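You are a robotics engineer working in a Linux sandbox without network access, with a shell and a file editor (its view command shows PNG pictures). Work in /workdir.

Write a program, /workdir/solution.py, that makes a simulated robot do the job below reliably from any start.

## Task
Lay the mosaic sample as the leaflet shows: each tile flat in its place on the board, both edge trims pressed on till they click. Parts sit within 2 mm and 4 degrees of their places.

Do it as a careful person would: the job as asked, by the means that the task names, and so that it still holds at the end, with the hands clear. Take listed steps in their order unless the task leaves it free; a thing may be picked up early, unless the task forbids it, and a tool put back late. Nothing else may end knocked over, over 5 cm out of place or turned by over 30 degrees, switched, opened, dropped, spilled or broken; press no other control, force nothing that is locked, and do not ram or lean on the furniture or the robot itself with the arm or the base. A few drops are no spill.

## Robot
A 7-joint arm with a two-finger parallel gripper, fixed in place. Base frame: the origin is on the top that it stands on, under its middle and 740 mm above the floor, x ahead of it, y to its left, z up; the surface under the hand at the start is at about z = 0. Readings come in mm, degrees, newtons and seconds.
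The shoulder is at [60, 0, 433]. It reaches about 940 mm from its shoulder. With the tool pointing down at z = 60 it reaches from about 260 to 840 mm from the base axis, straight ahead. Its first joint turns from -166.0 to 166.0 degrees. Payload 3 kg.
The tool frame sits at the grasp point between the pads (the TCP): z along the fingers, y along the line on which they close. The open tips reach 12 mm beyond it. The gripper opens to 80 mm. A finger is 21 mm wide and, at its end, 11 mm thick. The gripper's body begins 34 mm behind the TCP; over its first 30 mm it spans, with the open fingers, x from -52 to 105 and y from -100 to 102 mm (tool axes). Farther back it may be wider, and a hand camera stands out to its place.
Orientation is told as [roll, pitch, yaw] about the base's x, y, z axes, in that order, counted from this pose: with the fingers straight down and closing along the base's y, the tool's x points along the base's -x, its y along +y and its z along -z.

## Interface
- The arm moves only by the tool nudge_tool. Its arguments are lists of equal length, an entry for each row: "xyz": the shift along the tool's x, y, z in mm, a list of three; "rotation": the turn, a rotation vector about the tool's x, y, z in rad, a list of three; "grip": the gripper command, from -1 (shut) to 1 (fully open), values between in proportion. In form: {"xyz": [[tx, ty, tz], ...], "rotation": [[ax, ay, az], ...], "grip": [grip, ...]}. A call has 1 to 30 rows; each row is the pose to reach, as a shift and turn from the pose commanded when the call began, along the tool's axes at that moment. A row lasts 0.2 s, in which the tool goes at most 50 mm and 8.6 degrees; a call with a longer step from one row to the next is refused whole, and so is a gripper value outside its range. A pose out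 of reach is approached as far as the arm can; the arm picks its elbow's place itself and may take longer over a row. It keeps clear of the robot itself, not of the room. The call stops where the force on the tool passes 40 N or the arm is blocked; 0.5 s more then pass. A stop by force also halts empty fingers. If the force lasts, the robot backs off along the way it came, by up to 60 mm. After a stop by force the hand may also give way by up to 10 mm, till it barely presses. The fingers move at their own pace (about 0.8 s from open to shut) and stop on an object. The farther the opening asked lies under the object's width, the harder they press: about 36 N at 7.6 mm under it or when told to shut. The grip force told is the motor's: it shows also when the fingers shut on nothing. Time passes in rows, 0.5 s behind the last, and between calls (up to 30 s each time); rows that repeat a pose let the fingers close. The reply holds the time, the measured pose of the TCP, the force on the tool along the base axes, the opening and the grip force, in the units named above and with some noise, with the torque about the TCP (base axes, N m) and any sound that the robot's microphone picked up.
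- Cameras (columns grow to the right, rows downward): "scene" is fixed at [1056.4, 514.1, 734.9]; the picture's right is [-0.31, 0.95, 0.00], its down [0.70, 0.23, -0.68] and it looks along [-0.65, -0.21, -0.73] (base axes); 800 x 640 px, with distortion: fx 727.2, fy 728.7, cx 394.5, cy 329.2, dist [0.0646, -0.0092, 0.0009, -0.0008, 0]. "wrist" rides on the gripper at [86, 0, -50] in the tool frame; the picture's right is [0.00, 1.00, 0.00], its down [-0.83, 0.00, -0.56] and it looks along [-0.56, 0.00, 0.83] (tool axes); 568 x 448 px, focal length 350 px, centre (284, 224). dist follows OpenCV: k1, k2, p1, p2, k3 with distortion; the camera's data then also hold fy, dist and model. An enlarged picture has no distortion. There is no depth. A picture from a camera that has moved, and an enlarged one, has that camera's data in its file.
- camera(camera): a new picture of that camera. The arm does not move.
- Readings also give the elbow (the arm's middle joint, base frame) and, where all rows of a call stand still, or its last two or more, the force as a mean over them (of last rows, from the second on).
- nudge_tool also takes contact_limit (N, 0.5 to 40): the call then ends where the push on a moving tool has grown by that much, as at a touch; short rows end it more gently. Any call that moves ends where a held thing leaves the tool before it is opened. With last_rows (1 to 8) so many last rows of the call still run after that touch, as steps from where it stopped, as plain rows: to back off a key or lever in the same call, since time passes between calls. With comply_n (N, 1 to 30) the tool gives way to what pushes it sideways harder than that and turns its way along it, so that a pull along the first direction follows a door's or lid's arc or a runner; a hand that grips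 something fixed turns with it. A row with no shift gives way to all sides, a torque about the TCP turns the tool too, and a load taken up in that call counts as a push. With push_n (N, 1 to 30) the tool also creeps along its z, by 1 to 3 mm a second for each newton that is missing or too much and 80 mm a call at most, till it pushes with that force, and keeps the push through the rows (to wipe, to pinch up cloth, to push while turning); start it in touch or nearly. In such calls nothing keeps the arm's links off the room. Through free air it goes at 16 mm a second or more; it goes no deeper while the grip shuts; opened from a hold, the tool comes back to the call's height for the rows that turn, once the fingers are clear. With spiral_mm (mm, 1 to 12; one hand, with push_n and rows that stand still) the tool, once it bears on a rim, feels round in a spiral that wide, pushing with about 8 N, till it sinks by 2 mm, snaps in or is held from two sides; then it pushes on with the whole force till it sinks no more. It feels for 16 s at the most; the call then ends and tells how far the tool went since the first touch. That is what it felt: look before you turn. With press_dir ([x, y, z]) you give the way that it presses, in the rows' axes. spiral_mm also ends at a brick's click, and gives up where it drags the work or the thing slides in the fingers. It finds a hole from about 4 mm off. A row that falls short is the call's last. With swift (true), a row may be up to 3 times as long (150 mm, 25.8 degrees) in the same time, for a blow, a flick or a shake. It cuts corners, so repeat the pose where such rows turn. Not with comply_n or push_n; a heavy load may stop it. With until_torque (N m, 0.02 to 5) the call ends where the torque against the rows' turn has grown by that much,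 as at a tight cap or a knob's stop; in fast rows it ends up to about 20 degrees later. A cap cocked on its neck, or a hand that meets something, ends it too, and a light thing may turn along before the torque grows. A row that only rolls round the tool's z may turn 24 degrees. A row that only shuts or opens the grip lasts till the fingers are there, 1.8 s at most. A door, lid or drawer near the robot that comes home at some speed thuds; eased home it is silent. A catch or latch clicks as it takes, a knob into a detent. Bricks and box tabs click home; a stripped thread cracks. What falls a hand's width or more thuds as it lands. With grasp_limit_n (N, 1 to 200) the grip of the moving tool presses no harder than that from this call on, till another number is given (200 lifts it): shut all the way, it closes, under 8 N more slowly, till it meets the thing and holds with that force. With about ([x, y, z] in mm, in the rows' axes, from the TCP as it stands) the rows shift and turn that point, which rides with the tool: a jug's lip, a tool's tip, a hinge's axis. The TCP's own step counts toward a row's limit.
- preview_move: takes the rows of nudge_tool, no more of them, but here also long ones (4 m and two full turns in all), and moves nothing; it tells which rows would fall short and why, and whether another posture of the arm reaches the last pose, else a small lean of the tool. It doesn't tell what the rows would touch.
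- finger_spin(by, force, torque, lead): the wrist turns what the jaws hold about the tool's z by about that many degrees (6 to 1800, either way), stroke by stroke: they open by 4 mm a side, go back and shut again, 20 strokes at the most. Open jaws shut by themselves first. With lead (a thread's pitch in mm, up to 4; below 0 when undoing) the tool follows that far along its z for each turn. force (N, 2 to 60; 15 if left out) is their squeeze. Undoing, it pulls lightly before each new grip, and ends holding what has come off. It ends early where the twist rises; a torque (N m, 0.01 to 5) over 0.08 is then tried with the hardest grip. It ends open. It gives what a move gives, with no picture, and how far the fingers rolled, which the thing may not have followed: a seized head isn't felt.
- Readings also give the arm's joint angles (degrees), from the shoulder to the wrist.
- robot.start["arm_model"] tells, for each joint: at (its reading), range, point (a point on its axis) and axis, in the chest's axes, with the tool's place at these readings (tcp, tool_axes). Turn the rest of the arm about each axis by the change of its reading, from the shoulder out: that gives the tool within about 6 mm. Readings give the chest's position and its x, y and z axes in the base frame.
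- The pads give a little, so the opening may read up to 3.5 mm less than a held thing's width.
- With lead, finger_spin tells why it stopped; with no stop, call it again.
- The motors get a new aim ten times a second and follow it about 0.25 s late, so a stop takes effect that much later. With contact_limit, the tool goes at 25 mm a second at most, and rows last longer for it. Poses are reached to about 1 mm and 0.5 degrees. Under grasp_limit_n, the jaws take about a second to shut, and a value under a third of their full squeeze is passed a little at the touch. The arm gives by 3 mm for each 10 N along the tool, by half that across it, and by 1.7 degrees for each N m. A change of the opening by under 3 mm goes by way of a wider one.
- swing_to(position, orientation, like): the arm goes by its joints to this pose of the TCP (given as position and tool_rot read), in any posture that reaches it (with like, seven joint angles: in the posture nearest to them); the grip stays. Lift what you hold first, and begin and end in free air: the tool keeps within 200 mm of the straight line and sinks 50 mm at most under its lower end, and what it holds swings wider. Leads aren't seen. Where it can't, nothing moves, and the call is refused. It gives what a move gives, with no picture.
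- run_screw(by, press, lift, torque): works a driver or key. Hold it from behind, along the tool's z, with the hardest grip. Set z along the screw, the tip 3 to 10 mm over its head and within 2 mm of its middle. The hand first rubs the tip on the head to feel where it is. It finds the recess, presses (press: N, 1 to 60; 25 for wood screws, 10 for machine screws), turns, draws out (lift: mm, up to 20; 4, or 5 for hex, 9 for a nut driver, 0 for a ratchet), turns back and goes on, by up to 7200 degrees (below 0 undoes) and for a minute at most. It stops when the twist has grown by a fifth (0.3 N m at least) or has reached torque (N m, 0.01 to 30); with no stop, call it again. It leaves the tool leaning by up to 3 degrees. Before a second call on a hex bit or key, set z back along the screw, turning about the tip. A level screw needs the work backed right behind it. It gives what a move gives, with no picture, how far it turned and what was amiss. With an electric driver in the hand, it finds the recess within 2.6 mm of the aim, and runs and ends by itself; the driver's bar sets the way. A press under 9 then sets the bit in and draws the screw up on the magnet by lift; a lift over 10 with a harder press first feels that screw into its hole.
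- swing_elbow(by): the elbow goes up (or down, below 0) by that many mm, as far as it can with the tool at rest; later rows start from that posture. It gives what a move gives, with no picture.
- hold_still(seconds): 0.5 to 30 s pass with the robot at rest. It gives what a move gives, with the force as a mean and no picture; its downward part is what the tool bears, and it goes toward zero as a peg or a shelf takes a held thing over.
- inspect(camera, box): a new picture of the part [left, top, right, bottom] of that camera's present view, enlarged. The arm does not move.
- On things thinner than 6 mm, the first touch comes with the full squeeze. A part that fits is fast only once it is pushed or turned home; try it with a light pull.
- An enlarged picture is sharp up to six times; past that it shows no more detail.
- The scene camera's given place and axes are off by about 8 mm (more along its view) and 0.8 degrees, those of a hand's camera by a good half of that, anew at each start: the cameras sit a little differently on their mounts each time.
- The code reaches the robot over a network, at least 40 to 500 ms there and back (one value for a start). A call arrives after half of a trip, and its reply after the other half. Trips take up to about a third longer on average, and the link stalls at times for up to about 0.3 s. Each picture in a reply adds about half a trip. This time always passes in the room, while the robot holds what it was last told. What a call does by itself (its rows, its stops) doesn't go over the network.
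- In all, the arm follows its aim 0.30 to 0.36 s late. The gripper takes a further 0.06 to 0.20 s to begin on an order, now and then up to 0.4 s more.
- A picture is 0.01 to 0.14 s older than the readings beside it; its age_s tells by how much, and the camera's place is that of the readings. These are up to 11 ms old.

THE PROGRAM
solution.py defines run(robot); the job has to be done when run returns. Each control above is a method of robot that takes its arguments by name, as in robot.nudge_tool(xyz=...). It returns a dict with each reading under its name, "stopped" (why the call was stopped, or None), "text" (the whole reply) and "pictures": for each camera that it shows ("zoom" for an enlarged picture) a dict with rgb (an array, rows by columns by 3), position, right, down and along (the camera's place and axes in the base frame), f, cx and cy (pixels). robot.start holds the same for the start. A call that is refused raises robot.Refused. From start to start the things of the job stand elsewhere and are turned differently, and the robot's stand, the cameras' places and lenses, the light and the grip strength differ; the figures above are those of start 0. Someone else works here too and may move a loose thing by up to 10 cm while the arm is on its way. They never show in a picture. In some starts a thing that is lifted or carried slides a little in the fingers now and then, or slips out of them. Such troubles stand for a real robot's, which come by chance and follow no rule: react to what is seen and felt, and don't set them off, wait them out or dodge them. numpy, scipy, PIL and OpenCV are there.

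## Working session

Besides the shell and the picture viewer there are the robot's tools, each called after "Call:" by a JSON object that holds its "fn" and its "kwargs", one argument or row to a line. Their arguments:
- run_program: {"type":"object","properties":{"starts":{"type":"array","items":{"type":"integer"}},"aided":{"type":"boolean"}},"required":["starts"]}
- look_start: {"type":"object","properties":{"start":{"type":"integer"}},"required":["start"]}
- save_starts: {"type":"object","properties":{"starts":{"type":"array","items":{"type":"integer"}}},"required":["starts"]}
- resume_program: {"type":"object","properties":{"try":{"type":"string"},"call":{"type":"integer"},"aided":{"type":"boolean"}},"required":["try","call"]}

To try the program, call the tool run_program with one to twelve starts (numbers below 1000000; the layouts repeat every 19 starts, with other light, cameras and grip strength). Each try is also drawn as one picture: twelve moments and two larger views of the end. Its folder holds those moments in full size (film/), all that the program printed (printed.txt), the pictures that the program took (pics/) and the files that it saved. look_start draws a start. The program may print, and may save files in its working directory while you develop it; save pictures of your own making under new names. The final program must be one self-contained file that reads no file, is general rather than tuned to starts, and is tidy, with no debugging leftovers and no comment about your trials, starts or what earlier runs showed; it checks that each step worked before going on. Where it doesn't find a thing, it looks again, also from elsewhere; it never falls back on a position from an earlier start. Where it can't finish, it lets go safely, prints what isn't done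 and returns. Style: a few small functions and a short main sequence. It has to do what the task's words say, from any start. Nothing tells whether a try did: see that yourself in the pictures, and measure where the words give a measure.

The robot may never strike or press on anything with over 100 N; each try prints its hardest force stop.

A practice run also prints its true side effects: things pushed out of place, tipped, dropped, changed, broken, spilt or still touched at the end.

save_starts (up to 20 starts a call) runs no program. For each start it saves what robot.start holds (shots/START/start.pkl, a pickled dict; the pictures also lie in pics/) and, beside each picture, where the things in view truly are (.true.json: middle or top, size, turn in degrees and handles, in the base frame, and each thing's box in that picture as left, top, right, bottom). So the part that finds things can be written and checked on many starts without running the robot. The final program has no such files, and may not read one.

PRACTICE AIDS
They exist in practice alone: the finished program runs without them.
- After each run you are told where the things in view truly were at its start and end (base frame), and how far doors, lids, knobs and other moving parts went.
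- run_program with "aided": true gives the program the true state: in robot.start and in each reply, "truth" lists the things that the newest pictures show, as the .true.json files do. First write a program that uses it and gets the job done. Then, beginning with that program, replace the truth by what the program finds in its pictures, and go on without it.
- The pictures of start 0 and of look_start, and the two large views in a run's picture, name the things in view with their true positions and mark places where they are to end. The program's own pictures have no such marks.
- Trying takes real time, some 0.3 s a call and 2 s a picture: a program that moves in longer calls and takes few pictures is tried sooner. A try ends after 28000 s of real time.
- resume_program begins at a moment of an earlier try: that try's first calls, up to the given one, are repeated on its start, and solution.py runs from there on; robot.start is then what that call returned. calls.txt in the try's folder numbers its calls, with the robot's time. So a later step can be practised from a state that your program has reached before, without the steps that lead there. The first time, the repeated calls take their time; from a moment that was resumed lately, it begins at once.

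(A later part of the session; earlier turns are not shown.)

```bash
cd /workdir/dev; cat src/70_arm.py src/80_bench.py
```

```text
# ---------------------------------------------------------------- the arm
# A spot is an array (x, y, z, yaw, lean) of the hand; its yaw counts on past half a turn.

TOOL_AXES = np.diag([-1.0, 1.0, -1.0, 1.0])
SHOULDER = np.array([60.0, 0.0, 433.0])
TIP = 12.0                   # the fingertips reach this far beyond the grasp point
CARRY = 58.0                 # the hand's height on its way over the table
ROLL_RANGE = (-105, 200)     # the hand's yaw, counted from the arm's direction
NEAR = 300.0                 # within this radius the arm needs its wrist swung to the far side of the hand
COLUMN = 108.0               # the radius of the column that bears the stand's plate
STAND = [((-190, -130, 70), (150, 215, 100)), ((-110, -95, 100), (135, 95, 520)), ((-190, 125, 100), (-105, 215, 900))]
HAND = np.r_[lattice((-33, -103, 34), (33, 103, 110), 16), lattice((-106, -26, 36), (-33, 26, 100), 16),
             lattice((33, -50, 62), (56, 50, 110), 16), lattice((-60, -60, 110), (60, 60, 290), 40)]


class Trouble(Exception):
    """The job cannot go on."""


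def azimuth(point):
    return np.degrees(np.arctan2(point[1] - SHOULDER[1], point[0] - SHOULDER[0]))


def radius(point):
    return np.hypot(point[0] - SHOULDER[0], point[1] - SHOULDER[1])


def roll_of(spot):
    return spot[3] - azimuth(spot)


def make_spot(point, yaw, lean=0.0):
    """The spot at a point, with the yaw that suits the range of the wrist."""
    middle = azimuth(point) + np.mean(ROLL_RANGE)
    return np.array([*point[:3], middle + wrap(yaw - middle), lean])


def at_height(spot, z):
    return np.r_[spot[:2], z, spot[3:]]


def gate(spot, heading):
    """The spot itself or, near the stand, an upright one further out, where the arm is free to rise and turn."""
    while radius(spot) < 360:
        spot = np.r_[spot[:3] + 10 * frame(yaw=heading)[:3, 0], spot[3], 0]
    return spot


def in_reach(spot, swung=None, near=NEAR):
    """Whether the arm reaches a spot: with its wrist swung round or not, by default as the spot requires."""
    if radius(spot) < NEAR if swung is None else swung:
        return 110 < radius(spot) < 420 and spot[2] < 140
    back = frame(*spot)[:3, 2]
    outward = frame(yaw=azimuth(spot))[:3, 0]
    outward -= back * (outward @ back)
    wrist = spot[:3] + 207 * back - 88 * outward / np.linalg.norm(outward)
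    return (np.linalg.norm(wrist - SHOULDER) < 709 and radius(spot) >= near + 25 * (spot[2] > 140)
            and ROLL_RANGE[0] <= roll_of(spot) <= ROLL_RANGE[1])


def fingers(opening):
    """Points of both fingers with a little room round them, in the hand's frame."""
    x, y, z = lattice((-12, 0, -TIP), (12, 14, 24), 4).T
    finger = np.c_[x, opening / 2 - 1 + y * (1 + (z + TIP) / 40), z]
    return np.r_[finger, finger * (1, -1, 1)]


def line(start, end, step):
    count = int(max(np.linalg.norm(end[:3] - start[:3]) / step, np.linalg.norm(end[3:] - start[3:]) / 7.5)) + 1
    return list(np.linspace(start, end, count + 1)[1:])


def arc(start, end, step):
    """Spots from one to another, swinging round the arm's first joint."""
    first, last = (np.r_[np.radians(azimuth(spot)), radius(spot), spot[2:]] for spot in (start, end))
    path = np.linspace(first, last, int(1.15 * len(line(start, end, step))) + 2)[1:]
    return [np.r_[SHOULDER[0] + r * np.cos(a), SHOULDER[1] + r * np.sin(a), rest] for a, r, *rest in path]


class Arm:
    def __init__(self, robot):
        self.robot, self.reply, self.opening = robot, robot.start, 80.0
        self.resync()

    @property
    def hand(self):
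        """The hand's frame as last measured."""
        roll, lean, yaw = self.reply["tool_rot"]
        return frame(*self.reply["position"], yaw, lean, roll)

    @property
    def width(self):
        return self.reply["gripper_width"]

    @property
    def side(self):
        """The side to which the wrist is swung round, or 0 for its plain posture."""
        return int(self.reply["joint angles"][4] / 95)

    def resync(self):
        self.aim = self.hand
        self.spot = make_spot(self.aim[:3, 3], *unframe(self.aim)[3:5])

    def rows(self, path):
        steps = [TOOL_AXES @ inverse(self.aim) @ frame(*spot) @ TOOL_AXES for spot in path]
        turns = Rotation.from_matrix([step[:3, :3] for step in steps]).as_rotvec()
        for spot, turn in zip(path, turns):
            if abs(spot[3] - self.spot[3]) > 90 and turn[2] * (spot[3] - self.spot[3]) > 0:
                turn *= 1 - 2 * np.pi / np.linalg.norm(turn)
        return {"xyz": [step[:3, 3].tolist() for step in steps], "rotation": turns.tolist(),
                "grip": [self.opening / 40 - 1] * len(path)}

    def can_follow(self, path):
        thinned = path[::-(len(path) // 30 + 1)][::-1]
        return not self.robot.preview_move(**self.rows(thinned)).get("would fall short")

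    def follow(self, path, **options):
        """Go through the spots; False if something stopped the hand."""
        for first in range(0, len(path), 22):
            piece = path[first:first + 22]
            self.reply = self.robot.nudge_tool(**self.rows(piece), **options)
            self.spot, self.aim = piece[-1], frame(*piece[-1])
            if self.reply["stopped"] or np.linalg.norm(self.hand[:3, 3] - self.spot[:3]) > 8:
                self.resync()
                return False
        return True

    @property
    def twisted(self):
        """Whether the elbow or the wrist has wandered sideways, which costs reach and may bring it to the wall."""
        joints = self.reply["joint angles"]
        return abs(joints[2]) > 20 or abs(joints[4] - 150 * self.side) > (25 if self.side else 45)

    def swing(self, spot, side):
        """Go by the joints to an upright spot, with the elbow up and the wrist plain or swung to one side."""
        heading = azimuth(spot)
        like = [heading + 10 * side, 26, 0, 152, 150 * side, 2, 10 * side - roll_of(spot) - 150 * side]
        try:
            self.reply = self.robot.swing_to(position=spot[:3].tolist(), orientation=[0, 0, wrap(spot[3])], like=like)
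        except self.robot.Refused:
            return False
        self.resync()
        return not self.reply["stopped"]

    def untwist(self):
        self.reply = self.robot.swing_elbow(by=200)
        self.resync()
        self.swing(self.spot, 0)

    def move(self, spot, step=30, **options):
        return self.follow(line(self.spot, spot, step) + [spot], **options)

    def rise(self, z):
        return self.move(at_height(self.spot, max(z, self.spot[2])), 15)

    def lower(self, z, force, step=3):
        """Go down to a height; True if the hand met something first."""
        return not self.follow(line(self.spot, at_height(self.spot, z), step), contact_limit=force)

    def grip(self, opening, **options):
        self.opening = min(opening, 80)
        self.follow([self.spot] * 3, **options)

    def settle(self, spot, within, turn=180.0):
        """Ease to a spot again and again, till the readings lie within the given error of it."""
        self.move(spot, 3)
        for attempt in range(40):
            error = unframe(inverse(frame(*spot)) @ self.hand)
            slack = 1 + attempt / 40
            askew = abs(error[3]) > turn * slack
            if (abs(error[:3]) < np.multiply(within, slack)).all() and not askew:
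                return True
            self.aim = self.aim @ frame(*0.15 * error)
            self.follow([spot + (0, 0, 0.5, (-1) ** attempt * 2 * askew, 0)] * (1 + 2 * askew) + [spot])
        return False


# ---------------------------------------------------------------- what the robot knows of the bench

@dataclass(eq=False)
class Part:
    colour: str
    size: tuple
    place: np.ndarray            # its frame when laid, in the board's frame
    pose: np.ndarray = None      # where it lies, if known
    laid: bool = False
    dropped: bool = False        # it may lie anyhow, and its pose is only a guess
    misses: int = 0              # grips that failed on it

    def __str__(self):
        return f"{self.colour} {NAMES[self.size]}"

    def body(self, pose=None, margin=0.0):
        return apply(self.pose if pose is None else pose, lattice(*bounds(self.size, margin), 8))

    def lies_flat(self, pose):
        return abs(self.body(pose)[:, 2].max() - self.size[2]) < 3


class Bench:
    """The board, the leaflet and the parts, kept up to date from the cameras."""

    def __init__(self, robot):
        self.robot, self.arm = robot, Arm(robot)
        self.parts = [Part(colour, size, frame(x, y, BOARD_TOP + size[2], yaw))
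                      for colour, size, (x, y, yaw) in STEPS]
        self.board = self.leaflet = None
        self.held = self.in_hand = None
        self.camera_error = {"wrist": np.eye(4), "scene": np.eye(4)}
        self.mount = inverse(self.arm.hand) @ camera_frame(robot.start["pictures"]["wrist"])
        self.table = None            # points known to lie over the table
        self.record = None           # a spot, and the view of the board from there after the last step
        self.searched = []           # places where a close look did not find the part expected
        self.surveys = 0

    # ---- room

    @property
    def middle(self):
        return apply(self.board, BOARD_MIDDLE)

    def board_points(self, margin=0.0):
        return apply(self.board, BOARD_MIDDLE + lattice(*bounds(BOARD_SIZE, margin), 40))

    def leaflet_points(self):
        face = on_sheet(lattice((-SHEET_WIDTH / 2 - 6, -8), (SHEET_WIDTH / 2 + 6, SHEET_LENGTH + 6), 40))
        return apply(self.leaflet, np.r_[face, lattice((-215, 0, 0), (215, LEAFLET_DEPTH + 5, 0), 40)])

    def over_table(self, points):
        """Whether points surely lie over the table, a rectangle that runs about along the leaflet."""
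        turns = np.radians(unframe(self.leaflet)[3] + np.add.outer((0, 90, 180, 270), range(-12, 13, 6)).ravel())
        known, asked = ((np.asarray(some)[:, :2] @ [np.cos(turns), np.sin(turns)]).max(0) for some in (self.table, points))
        return (asked <= known).all()

    def room(self, points):
        """How far some points stay from the leaflet, the wall behind it and the robot's stand."""
        gaps = [box_distance(points, *box).min() + 8 for box in STAND] + [np.hypot(*points.T[:2]).min() - COLUMN]
        if self.leaflet is not None:
            x, y, z = apply(inverse(self.leaflet), points).T
            lean = np.radians(SHEET_LEAN)
            outside = [z * np.sin(lean) - y * np.cos(lean), abs(x) - SHEET_WIDTH / 2, z - SHEET_LENGTH * np.cos(lean) - 3]
            gaps += [np.max(outside, 0).min() - 4, LEAFLET_DEPTH + 30 - y.max()]
        return min(gaps)

    def hand_room(self, spot):
        ends = fingers(self.arm.opening)[::7] if self.held is None else self.held.body(self.in_hand)
        return self.room(apply(frame(*spot), np.r_[HAND, ends]))

    def load_height(self, spot):
        """The height of the held part's lowest point."""
        return np.inf if self.held is None else self.held.body(frame(*spot) @ self.in_hand)[:, 2].min()

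    def gap(self, points, but):
        """How far some points stay from the board and from all parts that lie about, but one."""
        things = [(part.pose, part.size) for part in self.parts if part.pose is not None and part not in (but, self.held)]
        things.append((self.board @ frame(*BOARD_MIDDLE), BOARD_SIZE))
        things.append((self.board @ frame(z=BOARD_TOP + GRID_SIZE[2]), GRID_SIZE))
        things += [(self.board @ frame(x, y, BOARD_TOP + STUD_SIZE[2]), STUD_SIZE)
                   for x in (-STUD_X, STUD_X) for y in (-STUD_Y, STUD_Y)]
        return min(box_distance(apply(inverse(pose), points), *bounds(size)).min() for pose, size in things)

    # ---- moving about

    def ways(self, start, goal):
        """Lists of stops between two spots, low and direct ones first."""
        lowest = max(start[2], goal[2], CARRY)
        for z in [lowest] + [z for z in (130, 220, 330) if z > lowest]:
            if z < 140:
                yield [at_height(start, z), at_height(goal, z)]
            for towards in ([] if self.board is None else [self.middle]) + [None]:
                first, last = (gate(at_height(spot, max(spot[2], CARRY)),
                                    azimuth(spot if towards is None else towards - spot[:3] + SHOULDER))
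                               for spot in (start, goal))
                for turning in [None, first, last] if towards is None else [None, first, last, towards]:
                    turn = [] if turning is None else [np.r_[turning[:2], z, spot[3], 0] for spot in (start, goal)]
                    yield [at_height(start, first[2]), first, at_height(first, z), *turn,
                           at_height(last, z), last, at_height(goal, last[2])]

    def routes(self, goal):
        """Free paths to a spot. Those that carry a part past the table's edge come last."""
        start, known, risky = self.arm.spot, [], []
        room = min(15, self.hand_room(start) - 1, self.hand_room(goal) - 1)
        height = min(34, self.load_height(start) - 1, self.load_height(goal) - 1)
        near = min(NEAR, radius(start) - 25) - 10
        for stops, shape in itertools.product(self.ways(start, goal), (line, arc)):
            legs = [(a, b) for a, b in itertools.pairwise([start, *stops, goal]) if abs(b - a).max() > 0.5]
            path = np.array([spot for leg in legs for spot in shape(*leg, 38)] + [goal])
            if any(old.shape == path.shape and abs(old - path).max() < 20 for old in known):
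                continue
            known.append(path)
            if all(in_reach(spot, bool(self.arm.side), near) and self.hand_room(spot) > room
                   and self.load_height(spot) > height for spot in path if abs(spot - start)[:2].max() > 1):
                if self.held is None or self.over_table(path):
                    yield list(path)
                else:
                    risky.append(list(path))
        yield from risky

    def travel(self, goal, *onward):
        """Move to a spot, provided that the arm can get there and then on to the further spots."""
        for path in itertools.islice(self.routes(goal), 5):
            if self.arm.can_follow(path + list(onward)):
                return self.arm.follow(path + [goal])
        return False

    def swing_wrist(self, side, spot):
        """Swing the hand round the upright forearm, which keeps it level, at a roomy place near a spot."""
        arm, places, z = self.arm, [], max(90, 60 - self.load_height(np.zeros(5)))
        for turn, roll in itertools.product(range(-120, 121, 10), (roll_of(spot), -90 * (side or arm.side))):
            heading, plain = azimuth(spot) + turn, np.clip(roll, ROLL_RANGE[0] + 10, ROLL_RANGE[1] - 10)
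            inner, outer, bulge = (np.r_[apply(frame(*SHOULDER[:2], z, heading), point), heading + yaw, 0] for point, yaw in
                                   (((220, 0, 0), roll), ((400, 0, 0), plain), ((320, 70 * (side or arm.side), 0), plain)))
            room = min(50, *map(self.hand_room, (inner, outer, bulge))) - 30 * (roll != roll_of(spot))
            places.append((room - abs(turn) / 5 + 10 * (self.held is not None and self.over_table([outer])), inner, outer))
        _, inner, outer = max(places, key=lambda option: option[0])
        first, last = (inner if swung else outer for swung in (arm.side, side))
        if self.travel(first):
            arm.swing(first, arm.side)
            return side == arm.side or arm.swing(last, side)
        arm.rise(CARRY)
        arm.move(gate(arm.spot, azimuth(outer[:3] - arm.spot[:3] + SHOULDER)), contact_limit=10)
        arm.rise(130)
        upright = make_spot(arm.spot, azimuth(arm.spot) + np.clip(roll_of(arm.spot), *ROLL_RANGE))
        return upright[2] > 100 and arm.swing(upright, 0) and side == 0

    def go(self, goal, *onward):
        """Travel to a spot in the posture that suits it. A swung wrist is kept only for short ways."""
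        arm, side = self.arm, -1 if roll_of(goal) > 45 + 10 * self.arm.side else 1
        near = min(map(radius, (goal, *onward))) < NEAR
        if (arm.side == side and (near or self.held is not None) and all(in_reach(spot, True) for spot in (goal, *onward))
                and (abs(goal - arm.spot)[:4] < (250, 250, 250, 50)).all()):
            arrived = self.travel(goal, *onward)
            if arrived or not arm.twisted:
                return arrived
        if arm.side and not self.swing_wrist(0, arm.spot):
            return False
        if near:
            return self.swing_wrist(side, goal) and self.travel(goal, *onward)
        arrived = self.travel(goal, *onward)
        if not arrived and arm.twisted and self.board is not None:
            arrived = self.swing_wrist(0, arm.spot) and self.travel(goal, *onward)
        if arrived and arm.twisted and goal[2] > 160 and self.hand_room(goal) > 70:
            arm.untwist()
        return arrived

    # ---- looking

    def look(self, camera="wrist", box=None):
        """A new view, with the robot itself and what it holds masked out."""
        height, width = self.robot.start["pictures"][camera]["rgb"].shape[:2]
        picture = self.robot.inspect(camera=camera, box=box or [0, 0, width, height])["pictures"]["zoom"]
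        view = View(picture, camera_frame(picture) @ self.camera_error[camera])
        hand, half = self.arm.hand, self.arm.width / 2
        finger = np.r_[lattice((-13, half - 2, -15), (13, half + 15, -15)), lattice((-15, half - 2, 36), (15, half + 36, 36))]
        for side in (1, -1):
            view.hide(apply(hand, finger * (1, side, 1)))
        for box in STAND:
            view.hide(lattice(*box, 50))
        view.hide(np.array([apply(frame(yaw=yaw), (COLUMN, 0, z)) for yaw in range(0, 360, 15) for z in (0, 70)]))
        if self.held is not None:
            view.hide(self.held.body(hand @ self.in_hand, 4))
        if camera == "scene":
            joints = [SHOULDER, self.arm.reply["elbow"], apply(hand, (0, 0, 230))]
            for link in itertools.pairwise(joints):
                view.hide(np.concatenate([lattice(np.subtract(end, 80), np.add(end, 80)) for end in link]))
            view.hide(apply(hand, HAND))
        return view

    def hide_laid(self, view):
        for part in self.parts:
            if part.laid:
                view.hide(part.body(margin=2))
        return view

    def board_pattern(self):
        """The board's pattern, less what the laid parts cover."""
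        points, expected, anchors = BOARD_PATTERN
        free = np.ones(len(points), bool)
        for part in self.parts:
            if part.laid:
                free &= box_distance(apply(inverse(part.place), points), *bounds(part.size)) > 2
        return points[free], expected[free], anchors

    def laid_edges(self, eye):
        """The edges of the laid tiles that stand out against the joints, in the board's frame."""
        return [apply(part.place, edge) for part in self.parts if part.laid and part.colour not in ("black", "gold")
                for edge in part_edges(part.size, apply(inverse(part.place), eye))]

    def note_parts(self, view, middle, span):
        """Bring the loose parts' poses up to date from a view; returns the sighting of each one seen."""
        view.hide(self.leaflet_points())
        view.hide(self.board_points(3))
        self.hide_laid(view)
        sightings = find_tiles(view, middle, span) + find_trims(view, middle, span)
        parts = [part for part in self.parts if not part.laid and part is not self.held]
        costs = []
        for part in parts:
            hidden = part.pose is not None and sample(view.clear, view.project(part.body())).mean() < 0.8
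            costs.append([self.misfit(part, seen) for seen in sightings] + [4.5 if hidden else 6.5] * len(parts))
        matched = {parts[row]: sightings[column] for row, column in zip(*linear_sum_assignment(costs))
                   if column < len(sightings)}
        for part, seen in matched.items():
            part.pose = seen.pose if seen.whole else part.pose
        view.sightings = sightings
        return matched

    def misfit(self, part, seen):
        """How badly a sighting suits a part. At its last place glare is forgiven; elsewhere it must be plain."""
        if seen.size != part.size:
            return 100.0
        colour = 1 if part.size == TRIM else np.linalg.norm((seen.colour - COLOURS[part.colour]) / (0.22, 0.07, 0.35))
        moved = 100 if part.pose is None else np.linalg.norm(part.pose[:2, 3] - seen.pose[:2, 3])
        if moved < 25 and seen.score > 0.65:
            return (colour if part.dropped else min(colour, 1.8)) + moved / 50
        if moved < 180 and seen.score > (0.65 if part.dropped else 0.78) and seen.whole:
            doubt = sum(np.linalg.norm(point - seen.pose[:2, 3]) < 25 for point in self.searched)
            return colour + 2 + 5 * (1 - seen.score) + 2 * doubt
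        return 100.0
```

```bash
cd /workdir/dev; cat src/85_look.py
```

```text
# ---------------------------------------------------------------- looking round

def look_spots(bench, point, yaws, offsets, lean=0.0):
    """Reachable spots that face a point from the given (distance, height) offsets, with nothing between."""
    for (distance, z), yaw in itertools.product(offsets, yaws):
        spot = make_spot(at_height(point - distance * frame(yaw=yaw)[:3, 0], z), yaw, lean)
        sight_line = np.linspace((frame(*spot) @ bench.mount)[:3, 3], point, 30)
        if in_reach(spot) and bench.hand_room(spot) > 15 and bench.room(sight_line) > 3:
            yield spot


def go_to_one(bench, spots, tries=6):
    """Move to the first of some spots that the arm can get to."""
    return any(bench.go(spot) for spot in itertools.islice(spots, tries))


def yaws_near(yaw, step=30):
    return yaw + np.array(sorted(range(-180, 180, step), key=abs))


def find_fixtures(bench):
    """Find the board and the leaflet roughly: with the scene camera, else from over where that points."""
    bench.arm.rise(340)
    views = [bench.look("scene")]
    aim = views[0].point_at(views[0].centre, 0)
    spots = (np.r_[SHOULDER[:2] + reach * frame(yaw=azimuth(aim) + turn)[:2, 0], 340, azimuth(aim) + roll, 0]
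             for reach, turn in ((400, 0), (580, 0), (400, -25), (400, 25)) for roll in (0, 90, 180, -90))
    while True:
        for view in views:
            if bench.leaflet is None:
                bench.leaflet = find_pattern(view, LEAFLET_PATTERN)
            if bench.board is None:
                bench.board = find_pattern(view, bench.board_pattern())
        if bench.board is not None and bench.leaflet is not None:
            return
        if not go_to_one(bench, spots):
            raise Trouble("the board or the leaflet is nowhere to be seen")
        views = [bench.look("scene"), bench.look()]


def measure_board(bench, mount_spread):
    """Fit the board's frame, and the seat of the hand camera, to views from all sides."""
    views, rolls = [], [-90, 0, 90, 180]
    for roll in rolls if roll_of(bench.arm.spot) < 45 else rolls[::-1]:
        for offset in ((50, 200), (0, 85)) if roll % 180 or not views else ((0, 85), (50, 200)):
            yaws = azimuth(bench.middle) + roll + np.array([0, 12, -12])
            if go_to_one(bench, look_spots(bench, bench.middle, yaws, [offset])):
                views.append(bench.look())
    rough = [find_pattern(view, bench.board_pattern()) for view in views if view.camera[2, 3] > 200]
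    rough = [unframe(inverse(bench.board) @ pose) for pose in rough if pose is not None]
    if len(views) < 4 or not rough:
        return False
    set_board(bench, bench.board @ frame(*np.median(rough, 0)))
    changes, _, share = fit_edges(
        [(bench.hide_laid(view), board_edges) for view in views],
        lambda c, view: (bench.board @ frame(c[0], c[1], 0, c[2]), view.camera @ frame(*c[3:])),
        np.r_[20, 20, 5, np.repeat([5, 0.6], 3) * mount_spread], (12, 8, 4, 2, 1.2, 1.2), signed=True)
    measure_board.dbg = changes, share, len(views), len(rough)
    if share > 0.6:
        set_board(bench, bench.board @ frame(changes[0], changes[1], 0, changes[2]))
        bench.camera_error["wrist"] = bench.camera_error["wrist"] @ frame(*changes[3:])
    return share > 0.6


def set_board(bench, pose):
    bench.board = pose
    for part in bench.parts:
        if part.laid:
            part.pose = pose @ part.place


def fit_level(looks, pose, reaches, **options):
    """Slide and turn a frame on the table till its edges fit. Returns it, its errors and the share that fits."""
    changes, errors, share = fit_edges(looks, lambda c, view: (pose @ frame(c[0], c[1], 0, c[2]), view.camera),
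                                       np.ones(3) * reaches[0], reaches, **options)
    return pose @ frame(changes[0], changes[1], 0, changes[2]), errors, share


def measure_leaflet(bench):
    yaws = yaws_near(unframe(bench.leaflet)[3] + 90, 20)
    for spot in itertools.islice(look_spots(bench, apply(bench.leaflet, (0, -15, 5)), yaws, [(150, 320), (220, 320)], 10), 4):
        if bench.go(spot):
            view = bench.look()
            rough = find_pattern(view, LEAFLET_PATTERN)
            if rough is not None:
                pose, _, share = fit_level([(view, leaflet_edges)], rough, (8, 5, 4), spacing=10)
                bench.leaflet = pose if share > 0.3 else rough
                return True
    return False


def correct_scene_camera(bench):
    """Shift the scene camera till it sees the board and the leaflet where the hand camera found them."""
    view = bench.look("scene")
    pairs = [(pattern[0][::10], pose, find_pattern(view, pattern))
             for pattern, pose in ((BOARD_PATTERN, bench.board), (LEAFLET_PATTERN, bench.leaflet))]

    def cost(changes):
        misses = [view.project(apply(pose, points), view.camera @ frame(*changes)) - view.project(apply(seen, points))
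                  for points, pose, seen in pairs if seen is not None]
        return np.concatenate([changes / (8, 8, 14, 0.8, 0.8, 0.8)] + [miss.ravel() / 8 for miss in misses])

    bench.camera_error["scene"] = frame(*least_squares(cost, np.zeros(6)).x)
    correct_scene_camera.dbg = unframe(bench.camera_error["scene"]), [seen is not None for _, _, seen in pairs]


def survey(bench, wanted):
    """Look from high up, from one place after another, till the wanted parts are found."""
    lookouts = list(itertools.product((0, 180, 90), (0, -280, 280)))
    for _ in lookouts:
        if all(part.pose is not None for part in wanted):
            break
        turn, along = lookouts[bench.surveys % len(lookouts)]
        bench.surveys += 1
        point = bench.middle + bench.leaflet[:3, :3] @ (along, 80, 0)
        if go_to_one(bench, look_spots(bench, point, yaws_near(azimuth(point) + turn), [(100, 300), (200, 300)])):
            bench.note_parts(bench.look(), point, 400)
            bench.note_parts(bench.look("scene"), bench.middle, 540)
    return all(part.pose is not None for part in wanted)


def keep_record(bench):
    """Take a view of the board, against which anything that falls on it will show."""
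    spots = look_spots(bench, bench.middle, yaws_near(bench.arm.spot[3]), [(60, 200)])
    if not go_to_one(bench, spots):
        raise Trouble("the board cannot be looked over")
    view = bench.look()
    for part in bench.parts:
        if part.pose is not None and not part.laid:
            view.hide(part.body(margin=6))
    bench.record = bench.arm.spot, view


def get_ready(bench):
    find_fixtures(bench)
    aloft = bench.arm.spot
    if not (measure_board(bench, 1) or measure_board(bench, 1)):
        raise Trouble("the board cannot be made out clearly")
    if not measure_leaflet(bench):
        raise Trouble("the leaflet cannot be made out clearly")
    bench.go(aloft)
    correct_scene_camera(bench)
    bench.note_parts(bench.look("scene"), bench.middle, 540)
    survey(bench, bench.parts)
    tiles = [part.body(margin=10) for part in bench.parts if part.pose is not None and part.size != TRIM]
    bench.table = np.concatenate([*tiles, bench.board_points(), bench.leaflet_points(), [(0, 0, 0)]])
    keep_record(bench)


def sight(bench, part):
    """Measure a loose part from close by. False, and its pose forgotten, if it is not about there."""
    bench.arm.opening, tried = 80, []
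    for _ in range(5):
        before = part.pose[:3, 3]
        yaws = [grasp.spot[3] for grasp in grasps(bench, part, part.pose)] + list(yaws_near(bench.arm.spot[3]))
        yaws = [yaw for yaw in yaws if all(abs(wrap(yaw - old)) > 50 for old in tried)]
        offsets = [(0, 90), (45, 130)] * (part.size != TRIM and not tried) + [(45, 170), (110, 190), (150, 240), (220, 240), (220, 130)]
        if not go_to_one(bench, look_spots(bench, before, yaws, offsets), 12):
            break
        view = bench.look()
        seen = bench.note_parts(view, before, 240).get(part)
        if seen is None:
            tried.append(bench.arm.spot[3])
        elif np.linalg.norm(seen.pose[:3, 3] - before) < 25:
            part.pose = seen.pose
            if part.size != TRIM:
                looks = [(view, lambda eye: part_edges(part.size, eye))]
                pose, _, share = fit_level(looks, seen.pose, (3, 2, 1.2), spacing=3)
                part.pose = pose if share > 0.5 else seen.pose
                bench.table = np.r_[bench.table, part.body(margin=10)]
            sight.dbg = seen.score, seen.whole, seen.colour, part.pose
            return True
        else:
            tried = []
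    bench.searched.append(part.pose[:2, 3])
    part.pose = None
    return False


# ---------------------------------------------------------------- finding a part that fell

def change_on_board(bench, part):
    """The rough pose of a part that has come to lie on or against the board since the record, or None."""
    spot, before = bench.record
    if not bench.go(spot):
        return None
    now, ground = bench.look(), ground_grid(bench.middle, 210, 28.0)
    clear = np.all([sample(view.clear, view.project(ground)) > 0.99 for view in (before, now)], 0)
    old, new = (cv2.GaussianBlur(sample(tints(view.rgb), view.project(ground)), (0, 0), 0.8) for view in (before, now))
    change = np.linalg.norm(new - old - np.median((new - old)[clear], 0), axis=2)
    near = box_distance(apply(inverse(bench.board), ground) - BOARD_MIDDLE, *bounds(BOARD_SIZE)) < part.size[0] / 2 + 20
    likeness = np.float32(ramp(change, 0.08, 0.25) * clear * near)
    eye = now.camera[:3, 3] - bench.middle
    score, _, yaw, at = best_stencil(likeness, [part.size], eye[:2] / eye[2])
    change_on_board.dbg = score
    return frame(*ground[at[1], at[0]], yaw) if score > 0.25 else None


def fit_freely(bench, part, rough):
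    """Fit a part's pose, however it may lean, to views from three sides. None if nothing fits."""
    looks, first = [], bench.arm.spot[3]
    offsets = [(70, 200), (130, 220)] if part.size == TRIM else [(10, 120), (60, 150), (130, 200)]
    for turn in (0, 120, 240):
        if go_to_one(bench, look_spots(bench, rough[:3, 3], first + turn + np.array([0, 25, -25]), offsets)):
            view = bench.look()
            looks.append((view, edge_field(view, 2.0)))
    spread = (25, 9, 12, 5, 9, 12) if part.size == TRIM else (9, 9, 12, 14, 24, 24)
    pose, score = search_pose(looks, part.size, rough, spread, 15000) if looks else (None, 0)
    fit_freely.dbg = score, len(looks)
    return pose if score > 0.25 else None


def find_dropped(bench, part):
    """Find how a part lies that slipped out or did not seat: at the board, on the table, or where it was let go."""
    guess, rough = part.pose, change_on_board(bench, part)
    pose = None if rough is None else fit_freely(bench, part, rough)
    if pose is None:
        found = sight(bench, part) or survey(bench, [part])
        pose = fit_freely(bench, part, part.pose if found else guess)
    if pose is not None:
        x, y, _, yaw, _, _ = unframe(pose)
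        part.pose = frame(x, y, part.size[2], yaw) if part.lies_flat(pose) else pose
    part.dropped = part.pose is None
```

```bash
cd /workdir/dev; cat src/90_job.py; cat build.py an.sh
```

```text
# ---------------------------------------------------------------- picking up and putting down

SQUEEZE = 15         # newtons
RELEASE = 38.8       # the hand's height with the fingertips just above laid tiles
SKIM = 2.5           # the fingertips keep this far above the table
RAKE_SLOPE = 7       # a trim that serves as a rake slopes, so that only its far end is low


@dataclass
class Grasp:
    spot: np.ndarray
    opening: float
    width: float = None          # what the fingers should close to; unknown for a rough pinch


def low_spot(point, yaw, lean):
    """The spot over a point in which the lowest corner of the fingertips is as high as that point."""
    corner = apply(frame(lean=lean), (10.5 * np.sign(lean), 0, -TIP))
    return make_spot(at_height(point, point[2] - corner[2]), yaw, lean)


def fits(bench, part, spot, opening, margin=0.0):
    """Whether the hand has room at a low spot, touching nothing but the given part."""
    further = spot + np.r_[margin * frame(yaw=azimuth(spot))[:3, 0], 0, 0]
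    hand, tips = (apply(frame(*spot), points) for points in (HAND, fingers(opening)))
    return (hand[:, 2].min() > 4.5 and in_reach(spot) and in_reach(further) and bench.room(hand) > 6 + margin
            and min(bench.room(tips), bench.gap(tips, part)) > 0.7 + margin / 3 and bench.gap(hand, part) > 5)


def grasps(bench, part, pose, margin=0.0, hold=None):
    """The square grips on a part that lies flat at a pose, best first. A trim is held so that one end shows."""
    aside, depth, lean = hold or ((-14, 5.0, 0) if part.size == TRIM else (0, 6.5, 0))
    found = []
    for quarter, spare in itertools.product((0, 2) if part.size == TRIM else range(4), (14, 8)):
        turned, width = pose @ frame(yaw=90 * quarter) @ frame(aside, 0, -depth), part.size[1 - quarter % 2]
        spot = low_spot(turned[:3, 3], unframe(turned)[3], lean)
        if fits(bench, part, spot, width + spare, margin):
            gap = bench.gap(apply(frame(*spot), fingers(width + spare)), part)
            cost = abs(spot[3] - bench.arm.spot[3]) / 180 + (width > part.size[1]) + 30 / bench.hand_room(spot)
            found.append((cost + (14 - spare) / 3 + 10 / (gap + 3), Grasp(spot, width + spare, width)))
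    return [grasp for _, grasp in sorted(found, key=lambda option: option[0])]


def cross_sections(part):
    """Lines across a part that the fingers cannot slide off, as (awkwardness, middle, yaw, width)."""
    face = lattice((-part.size[0] / 2, -part.size[1] / 2, 0), (part.size[0] / 2, part.size[1] / 2, 0), 1)
    for turn in np.add.outer(range(0, 360, 90), range(-20, 21, 5)).ravel():
        x, y, _ = apply(frame(yaw=-turn), face).T
        reach = x.max() - 5
        for aside in np.linspace(-reach, reach, 2 * int(min(reach / 3, 8)) + 1):
            core, pad, near = (y[abs(x - aside) < half] for half in (4, 9, 14))
            slope = max(pad.max() - core.max(), core.min() - pad.min()) / 5
            if slope < 0.45 and np.ptp(near) < (30 if part.size == TRIM else 72):
                section = part.pose @ frame(yaw=turn) @ frame(aside, (near.max() + near.min()) / 2)
                top = section[2, 3] - abs(section[2, 1]) * np.ptp(near) / 2
                yield (abs(wrap(turn, 90)) / 12 + 3 * abs(aside) / reach,
                       at_height(section[:3, 3], top), unframe(section)[3], np.ptp(near))


def pinches(bench, part):
    """Rough grips, good enough to move a part: off its middle, askew or leaning. The plainest come first."""
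    options = itertools.product((0, 12, -12, 20, -20, -25, 28, 34), cross_sections(part))
    depths = (7.5,) if part.lies_flat(part.pose) else (7.5, 6, 4.5, 3)
    for lean, (_, top, yaw, width) in sorted(options, key=lambda option: abs(option[0]) / 10 + option[1][0]):
        for depth, spare in itertools.product(depths, (14, 8)):
            spot = low_spot(at_height(top, max(top[2] - depth, SKIM)), yaw, lean)
            if fits(bench, part, spot, width + spare):
                yield Grasp(spot, width + spare)
                break


def is_handy(bench, part, pose):
    """Whether a part at that pose would lie well on the table, where it is easy to grip."""
    return (bench.over_table(part.body(pose)) and radius(pose[:3, 3]) > NEAR + 15
            and bench.room(part.body(pose)) > 20 and bool(grasps(bench, part, pose, 15)))


def pushes(bench, part):
    """Paths along which the shut fingers shove a part over the table, to where it can be gripped."""
    for distance, quarter in itertools.product((30, 45, 60, 80, 110), range(4)):
        facing = part.pose @ frame(yaw=90 * quarter)
        way = np.linspace(0, distance, 12)[:, None] * facing[:3, 0]
        swept = np.concatenate([part.body() + shift for shift in way[1:]])
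        if (grasps(bench, part, frame(*way[-1]) @ part.pose, 5) and bench.over_table(swept)
                and bench.gap(swept, part) > 3 and bench.room(swept) > 8):
            behind = at_height(apply(facing, (-part.size[quarter % 2] / 2 - 15, 0, 0)), SKIM)
            for lean, turn in itertools.product((0, 10, -10, 20, -20), (0, 180, 14, -14, 166, 194)):
                path = [low_spot(behind + shift, unframe(facing)[3] + turn, leaning)
                        for shift, leaning in zip(way, np.linspace(lean, 0, len(way)))]
                if all(fits(bench, part, spot, 0) for spot in path):
                    yield path


def shove(bench, part):
    """Push a part that cannot be gripped out of its corner. False if there is no way to."""
    arm = bench.arm
    arm.opening = 0
    for path in itertools.islice(pushes(bench, part), 10):
        if bench.go(at_height(path[0], path[0][2] + 20), *path):
            arm.grip(0)
            if not arm.lower(path[0][2], 4):
                arm.follow(path, contact_limit=8)
                part.pose = frame(*(arm.spot - path[0])[:2]) @ part.pose
            arm.rise(CARRY)
            return True
    return False


def measure_hold(bench):
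    """See how far along the fingers the gripped part sits. False if it does not sit squarely."""
    part = bench.held
    view = bench.look(box=None if part.size == TRIM else [142, 224, 426, 448])
    view.clear[2:-2, 2:-2] = 1
    view.camera = bench.mount @ bench.camera_error["wrist"]
    spread = np.r_[abs(bench.in_hand[0, :3]) * 9, 0, 0, 0]
    pose, score = search_pose([(view, edge_field(view, 2.0))], part.size, bench.in_hand, spread, 120)
    shift = pose[0, 3] - bench.in_hand[0, 3]
    bench.in_hand[0, 3] += shift if part.size == TRIM or abs(shift) > 1.5 else shift / 2
    measure_hold.dbg = shift, score
    return score > 0.3


def pick(bench, part, grasp):
    """Grip the part below the hand and lift it. True if it sits squarely in the fingers."""
    arm, rough, square = bench.arm, grasp.width is None, False
    arm.grip(grasp.opening)
    if not arm.lower(grasp.spot[2], 4) or not part.lies_flat(part.pose):
        if not rough:
            arm.settle(grasp.spot, (0.6, 0.8, 0.4))
        arm.grip(0, grasp_limit_n=SQUEEZE * (2 if rough and part.size == TRIM else 1))
        if arm.width > 11:
            bench.held, bench.in_hand = part, inverse(arm.hand) @ part.pose
        if arm.width > 11 and not rough and abs(arm.width + 0.8 - grasp.width) < 2:
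            x, _, z, yaw, _, _ = unframe(bench.in_hand)
            bench.in_hand = frame(x, 0, z, 90 * round(yaw / 90))
            square = measure_hold(bench)
    if bench.held is None:
        arm.grip(grasp.opening)
        part.misses += 1
        part.dropped = not part.lies_flat(part.pose) or part.misses % 3 == 0
    arm.rise(max(CARRY, grasp.spot[2] + 35))
    return square


def still_held(bench):
    """False if the hand is empty. A part that has slipped out is expected somewhere below it."""
    if bench.held is not None and bench.arm.width < 8:
        x, y, _, yaw, _, _ = unframe(bench.arm.hand @ bench.in_hand)
        bench.held.pose, bench.held.dropped = frame(x, y, bench.held.size[2], yaw), True
        bench.held = None
    return bench.held is not None


def let_go(bench, pose, spare):
    bench.arm.grip(bench.arm.width + spare)
    bench.held.pose, bench.held = pose, None


def free_patches(bench):
    """Spots and poses for laying the held part on the table, near by and well within reach."""
    part, start, taken = bench.held, bench.arm.spot, []
    roll = roll_of(start)
    options = itertools.product(start[:3] + lattice((-400, -400, 0), (400, 400, 0), 20), (0, 40 * np.sign(45 - roll)), (25, 12))

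    def cost(option):
        point, turn, clearance = option
        return np.linalg.norm(point - start[:3]) + 2 * max(abs(radius(point) - 520) - 180, 0) + abs(turn) / 2 - 8 * clearance

    for point, turn, clearance in sorted(options, key=cost):
        spot = low_spot(at_height(point, SKIM), azimuth(point) + roll + turn, start[4])
        x, y, _, yaw, _, _ = unframe(frame(*spot) @ bench.in_hand)
        pose = frame(x, y, part.size[2], yaw)
        if (np.linalg.norm(point - start[:3]) > 30 and all(np.linalg.norm(point - old) > 50 for old in taken)
                and bench.gap(part.body(pose), part) > clearance and is_handy(bench, part, pose)
                and fits(bench, part, spot, bench.arm.width + 20)):
            taken.append(point)
            yield spot, pose


def set_down(bench):
    """Lay the held part on a free patch of the table."""
    arm = bench.arm
    for spot, pose in itertools.islice(free_patches(bench), 12):
        arrived = bench.go(at_height(spot, CARRY), spot)
        if arrived:
            arm.lower(spot[2], 4)
        if still_held(bench) and arrived:
            let_go(bench, pose, 14)
        if bench.held is None:
            arm.rise(CARRY)
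            return
    raise Trouble(f"there is no room to put the {bench.held} down")


def approach(bench, options):
    """Bring the hand over the first of some grips that the arm can reach, and return that."""
    for grasp in options:
        bench.arm.opening = min(grasp.opening, 80)
        if bench.go(at_height(grasp.spot, grasp.spot[2] + 24), grasp.spot):
            return grasp
    return None


def locate(bench, part):
    """Make sure of how a part lies, from close by. False if it has to be looked for again."""
    if part.dropped:
        find_dropped(bench, part)
    if not survey(bench, [part]):
        raise Trouble(f"the {part} is nowhere to be seen")
    return not part.lies_flat(part.pose) or sight(bench, part)


def hardship(pose):
    """How far a part lies too close to the stand's plate, or too far out, to be gripped with ease."""
    low, high = STAND[0]
    return max(90 - box_distance(pose[:2, 3], low[:2], high[:2]), radius(pose[:2, 3]) - 770, 0)


def strokes(bench, part):
    """Paths along which the far end of the held trim sweeps a part towards easy reach, with its pose after that."""
    ends = (bench.in_hand @ frame(yaw=yaw) @ frame(TRIM[0] / 2, 0, -TRIM[2]) for yaw in (0, 180))
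    tip, options = max(ends, key=lambda end: end[0, 3]), []
    for yaw, side, length, turn in itertools.product(range(0, 360, 5), (1, -1), (50, 90, 130), (0, 20, 40)):
        facing, step = frame(*part.pose[:2, 3], 0, yaw), frame(0, side * length / 8, 0, side * turn / 8)
        sweep = np.array([facing @ np.linalg.matrix_power(step, count) for count in range(9)])
        poses = sweep[:-1] @ inverse(facing) @ part.pose
        if hardship(poses[-1]) < hardship(part.pose) - 10:
            beside = -side * (apply(inverse(facing), part.body())[:, 1].max() + 14)
            hands = sweep @ frame(18, beside, SKIM, 0, RAKE_SLOPE) @ inverse(tip)
            risky = not bench.over_table((hands @ bench.in_hand)[:, :3, 3])
            options.append((hardship(poses[-1]) + length / 10 + 20 * risky, hands, poses))
    for _, hands, poses in sorted(options, key=lambda option: option[0]):
        path = [make_spot(hand[:3, 3], *unframe(hand)[3:5]) for hand in hands]
        if np.ptp(path, axis=0)[3] < 90 and all(fits(bench, part, spot, bench.arm.width, 4) for spot in path):
            swept = np.concatenate([*map(bench.held.body, hands @ bench.in_hand), *map(part.body, poses[2:])])
            if (bench.gap(swept, part) > 3 and bench.room(swept) > 4
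                    and bench.gap(part.body(poses[-1]), part) > 18 and bench.over_table(part.body(poses[-1], 5))):
                yield path, poses[-1]


def take_rake(bench, part):
    """Take a loose trim by its end, leaning back from it if the part lies far out. False if there is none."""
    leans = (-20, -12, 0) if radius(part.pose[:3, 3]) > 600 else (0,)
    for trim in bench.parts[::-1]:
        if trim.size == TRIM and trim is not part and not trim.laid and bench.held is None and locate(bench, trim):
            grasp = approach(bench, (grasp for lean in leans for grasp in grasps(bench, trim, trim.pose, 0, (-75, 7.5, lean))))
            if grasp is not None:
                pick(bench, trim, Grasp(grasp.spot, grasp.opening))
    return still_held(bench)


def rake(bench, part):
    """Sweep a part out from under the stand's plate, or in from beyond the fingers' reach."""
    arm = bench.arm
    for path, pose in itertools.islice(strokes(bench, part), 10):
        way_in = [at_height(spot, CARRY) for spot in path[::-1]]
        entry = way_in[0] - np.r_[30 * frame(yaw=path[-1][3])[:3, 0], 0, RAKE_SLOPE]
        arrived = bench.go(entry, *way_in, *path)
        if not still_held(bench):
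            return
        if arrived:
            if arm.move(way_in[0]) and arm.follow(way_in, contact_limit=8):
                arm.lower(path[0][2], 4)
                part.pose = pose if arm.follow(path, contact_limit=8) else part.pose
                arm.rise(CARRY)
            arm.move(entry, 15, contact_limit=8)
            return


def fetch(bench, part):
    """One try at getting a part into the hand. True if it sits there squarely."""
    if not locate(bench, part):
        return False
    if np.linalg.norm((bench.board @ part.place - part.pose)[:3, 3]) < 3 and press_home(bench, part):
        return False
    flat = part.lies_flat(part.pose)
    grasp = approach(bench, grasps(bench, part, part.pose)[part.misses // 2:]) if flat else None
    if grasp is None and flat and part.size == TRIM and shove(bench, part):
        return False
    grasp = grasp or approach(bench, itertools.islice(pinches(bench, part), part.misses // 2, 40))
    if grasp is None and flat and not shove(bench, part) and hardship(part.pose) > 10 and take_rake(bench, part):
        rake(bench, part)
    return grasp is not None and pick(bench, part, grasp)


# ---------------------------------------------------------------- laying

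def laying_spots(bench, part, in_hand):
    """The hand's spots that bring a part over its place, those that face the board's middle first."""
    options = []
    for turn in range(0, 360, 90 if part.size[0] == part.size[1] else 180):
        hand = bench.board @ part.place @ frame(yaw=turn) @ inverse(in_hand)
        spot = make_spot(at_height(hand[:3, 3], CARRY), unframe(hand)[3])
        if in_reach(spot) and bench.hand_room(at_height(spot, RELEASE)) > 7:
            options.append((abs(spot[3] - bench.arm.spot[3]) / 4 + apply(inverse(hand), bench.middle)[0], spot))
    return [spot for _, spot in sorted(options, key=lambda option: option[0])]


def board_in_place(bench):
    """Check the board from where the hand is; if it has moved, find it anew and return False."""
    view = bench.look()
    looks = [(bench.hide_laid(copy.deepcopy(view)), board_edges), (view, bench.laid_edges)]
    pose, errors, share = fit_level(looks, bench.board, (4, 2, 1.2), signed=True)
    moved = abs(unframe(inverse(bench.board) @ pose)[[0, 1, 3]])
    board_in_place.dbg = moved, errors, share
    if share > 0.6 and (moved < 1 + 2 * errors).all():
        return True
    if not measure_board(bench, 0.1):
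        bench.board = None
        find_fixtures(bench)
        if not measure_board(bench, 0.1):
            raise Trouble("the board cannot be made out clearly")
    keep_record(bench)
    return False


def feel_height(arm, point, force):
    """Press the shut fingertips down on a point; returns how far above it they meet something."""
    spot = np.r_[point[:2], point[2] + TIP, arm.spot[3:]]
    arm.move(at_height(spot, arm.spot[2]))
    arm.lower(spot[2] - 4 - 0.3 * force, force, 1.5)
    height = arm.hand[2, 3] - spot[2]
    arm.rise(spot[2] + max(height, 0) + 8)
    return height


def rub_in(arm, point):
    """Circle lightly on a tile that rides on a rib, so that it slides into its pocket."""
    spot = np.r_[point[:2], point[2] + TIP - 1.3, arm.spot[3:]]
    circles = [spot + np.r_[apply(frame(yaw=turn), (min(1 + turn / 360, 3), 0, 0)), 0, 0] for turn in range(0, 1080, 30)]
    arm.follow(line(arm.spot, spot, 3) + circles + [spot])
    arm.rise(spot[2] + 8)


def press_home(bench, part):
    """Press on a part at its place, a trim till it clicks, and feel whether it lies at its proper height."""
    arm, pose = bench.arm, bench.board @ part.place
    arm.opening = 0
    arm.rise(CARRY - 6)
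    if not go_to_one(bench, [make_spot(at_height(pose[:3, 3], CARRY - 6), yaw) for yaw in yaws_near(arm.spot[3], 90)]):
        return False
    arm.grip(0)
    if part.size == TRIM:
        heights = [feel_height(arm, apply(pose, (x, 0, 0)), 20) for x in (0, -STUD_X, STUD_X)]
        part.laid = max(heights[1:]) < 0.9 and min(heights) > -1.5
    else:
        heights = [feel_height(arm, pose[:3, 3], 4)]
        while 0.8 <= heights[-1] < 6 and len(heights) < 3:
            rub_in(arm, pose[:3, 3] + (0, 0, heights[-1]))
            heights.append(feel_height(arm, pose[:3, 3], 4))
        part.laid = abs(heights[-1]) < 0.8
    press_home.dbg = heights
    part.pose, part.dropped = pose, not part.laid
    arm.rise(CARRY)
    return part.laid


def carry(bench, part):
    """Bring the held part over its place; returns the hand's spot there, or None."""
    for _ in range(3):
        for spot in laying_spots(bench, part, bench.in_hand):
            arrived = bench.go(spot, at_height(spot, RELEASE))
            if not still_held(bench):
                return None
            if arrived:
                if board_in_place(bench):
                    return spot
                break
        if not still_held(bench):
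            return None
    return None


def thread_on(arm, spot):
    """Lower a trim till its holes take the studs, shifting it a little while it only stands on them."""
    for shift in ((0, 0), (1.5, 0), (-1.5, 0), (0, 1), (0, -1), (3, 0), (-3, 0), (0, 0)):
        arm.settle(at_height(spot, RELEASE + 4) + np.r_[frame(*spot)[:3, :2] @ shift, 0, 0], (0.4, 0.35, 0.5))
        arm.lower(RELEASE - 2.5, 8, 1)
        thread_on.dbg = shift, arm.hand[2, 3]
        if arm.hand[2, 3] < RELEASE + 0.2 or arm.width < 8:
            break
    arm.rise(RELEASE)


def place(bench, part):
    """Lower the held part to its place, let it drop in and press it home."""
    arm, spot = bench.arm, carry(bench, part)
    if spot is None:
        return
    arm.settle(spot, (1.5, 1.5, 1.5), 0.25 if part.size == TRIM else 0.5)
    if arm.lower(RELEASE + (4 if part.size == TRIM else 1), 4) and arm.spot[2] > RELEASE + 5:
        arm.rise(CARRY)
        return
    if part.size == TRIM:
        thread_on(arm, spot)
    else:
        arm.settle(at_height(spot, max(RELEASE, arm.spot[2] - 1)), (0.35, 0.35, 0.4))
    let_go(bench, bench.board @ part.place, 7)
    arm.rise(CARRY - 6)
    press_home(bench, part)


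def lay(bench, part):
    """Lay one part, starting over whenever a step has not worked."""
    for _ in range(14):
        if fetch(bench, part):
            place(bench, part)
        if still_held(bench):
            set_down(bench)
        if part.laid:
            keep_record(bench)
            return
    raise Trouble(f"the {part} could not be laid")


def check_work(bench):
    """Feel over the finished mosaic once more; a part that does not lie home no longer counts as laid."""
    board_in_place(bench)
    for part in bench.parts:
        press_home(bench, part)


def stand_clear(bench):
    """Put down whatever is still in the hand, and take the hand up."""
    if still_held(bench):
        bench.arm.lower(SKIM + TIP, 4)
        let_go(bench, None, 14)
    bench.arm.rise(CARRY + 20)
    if bench.record is not None:
        bench.go(bench.record[0])


def run(robot):
    bench = Bench(robot)
    try:
        get_ready(bench)
        for _ in range(3):
            for part in bench.parts:
                if not part.laid:
                    lay(bench, part)
            check_work(bench)
            if all(part.laid for part in bench.parts):
                break
    except (Trouble, robot.Refused) as trouble:
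        print("Stopped:", trouble)
    stand_clear(bench)
    left = [str(part) for part in bench.parts if not part.laid]
    print("Not laid: " + ", ".join(left) if left else "All tiles and both trims are laid.")
import glob,sys,re
src=''.join(open(f).read() for f in sorted(glob.glob('/workdir/dev/src/*.py')))
if 'final' in sys.argv:
    src=''.join(l for l in src.splitlines(True) if '.dbg' not in l and 'view.sightings' not in l)
else:
    extra=[a for a in sys.argv[1:] if a.endswith('.py')]
    src+=''.join(open(a).read() for a in extra)
    src+='\nTRACE='+repr(open('/workdir/dev/trace.lst').read().split())+open('/workdir/dev/overlay.py').read()
compile(src,'solution.py','exec'); open('/workdir/solution.py','w').write(src); print(len(src.splitlines()),'lines')
#!/bin/bash
# only the unusual lines of a trace; runs of previews and failed go's are counted
f=$(ls -d /workdir/runs/$(printf %03d $1)_start$2)/trace.txt
grep -v -E "survey  -> True|feel_height|=====|sight .*-> True|measure_hold  -> True|pick .*-> True|board_in_place  -> True|press_home.*-> True|find_fixtures|measure_leaflet  -> True|missing \(\)|thread_on.*\(0 |correct_scene|measure_board 1 -> True|STOP set_down the force|${4:-zzzz}" $f | sed -E 's/ +/ /g; s/would fall short: row [0-9, ]+//; s/ \(1 is at the shoulder\)//; s/; another pos.*//' | awk -v w=${3:-130} '/ preview /{p++; if(/body/)b++; else {match($0,/joint [0-9, ]+/); j=substr($0,RSTART,RLENGTH)}; next} / go .*False/{g++; last=$0; next} {if(p||g) print "   (" p+0 " previews, " b+0 " body " j "; " g+0 " go failed" substr(last,1,60) ")"; p=g=b=0; j=last=""; print substr($0,1,w)}'
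```

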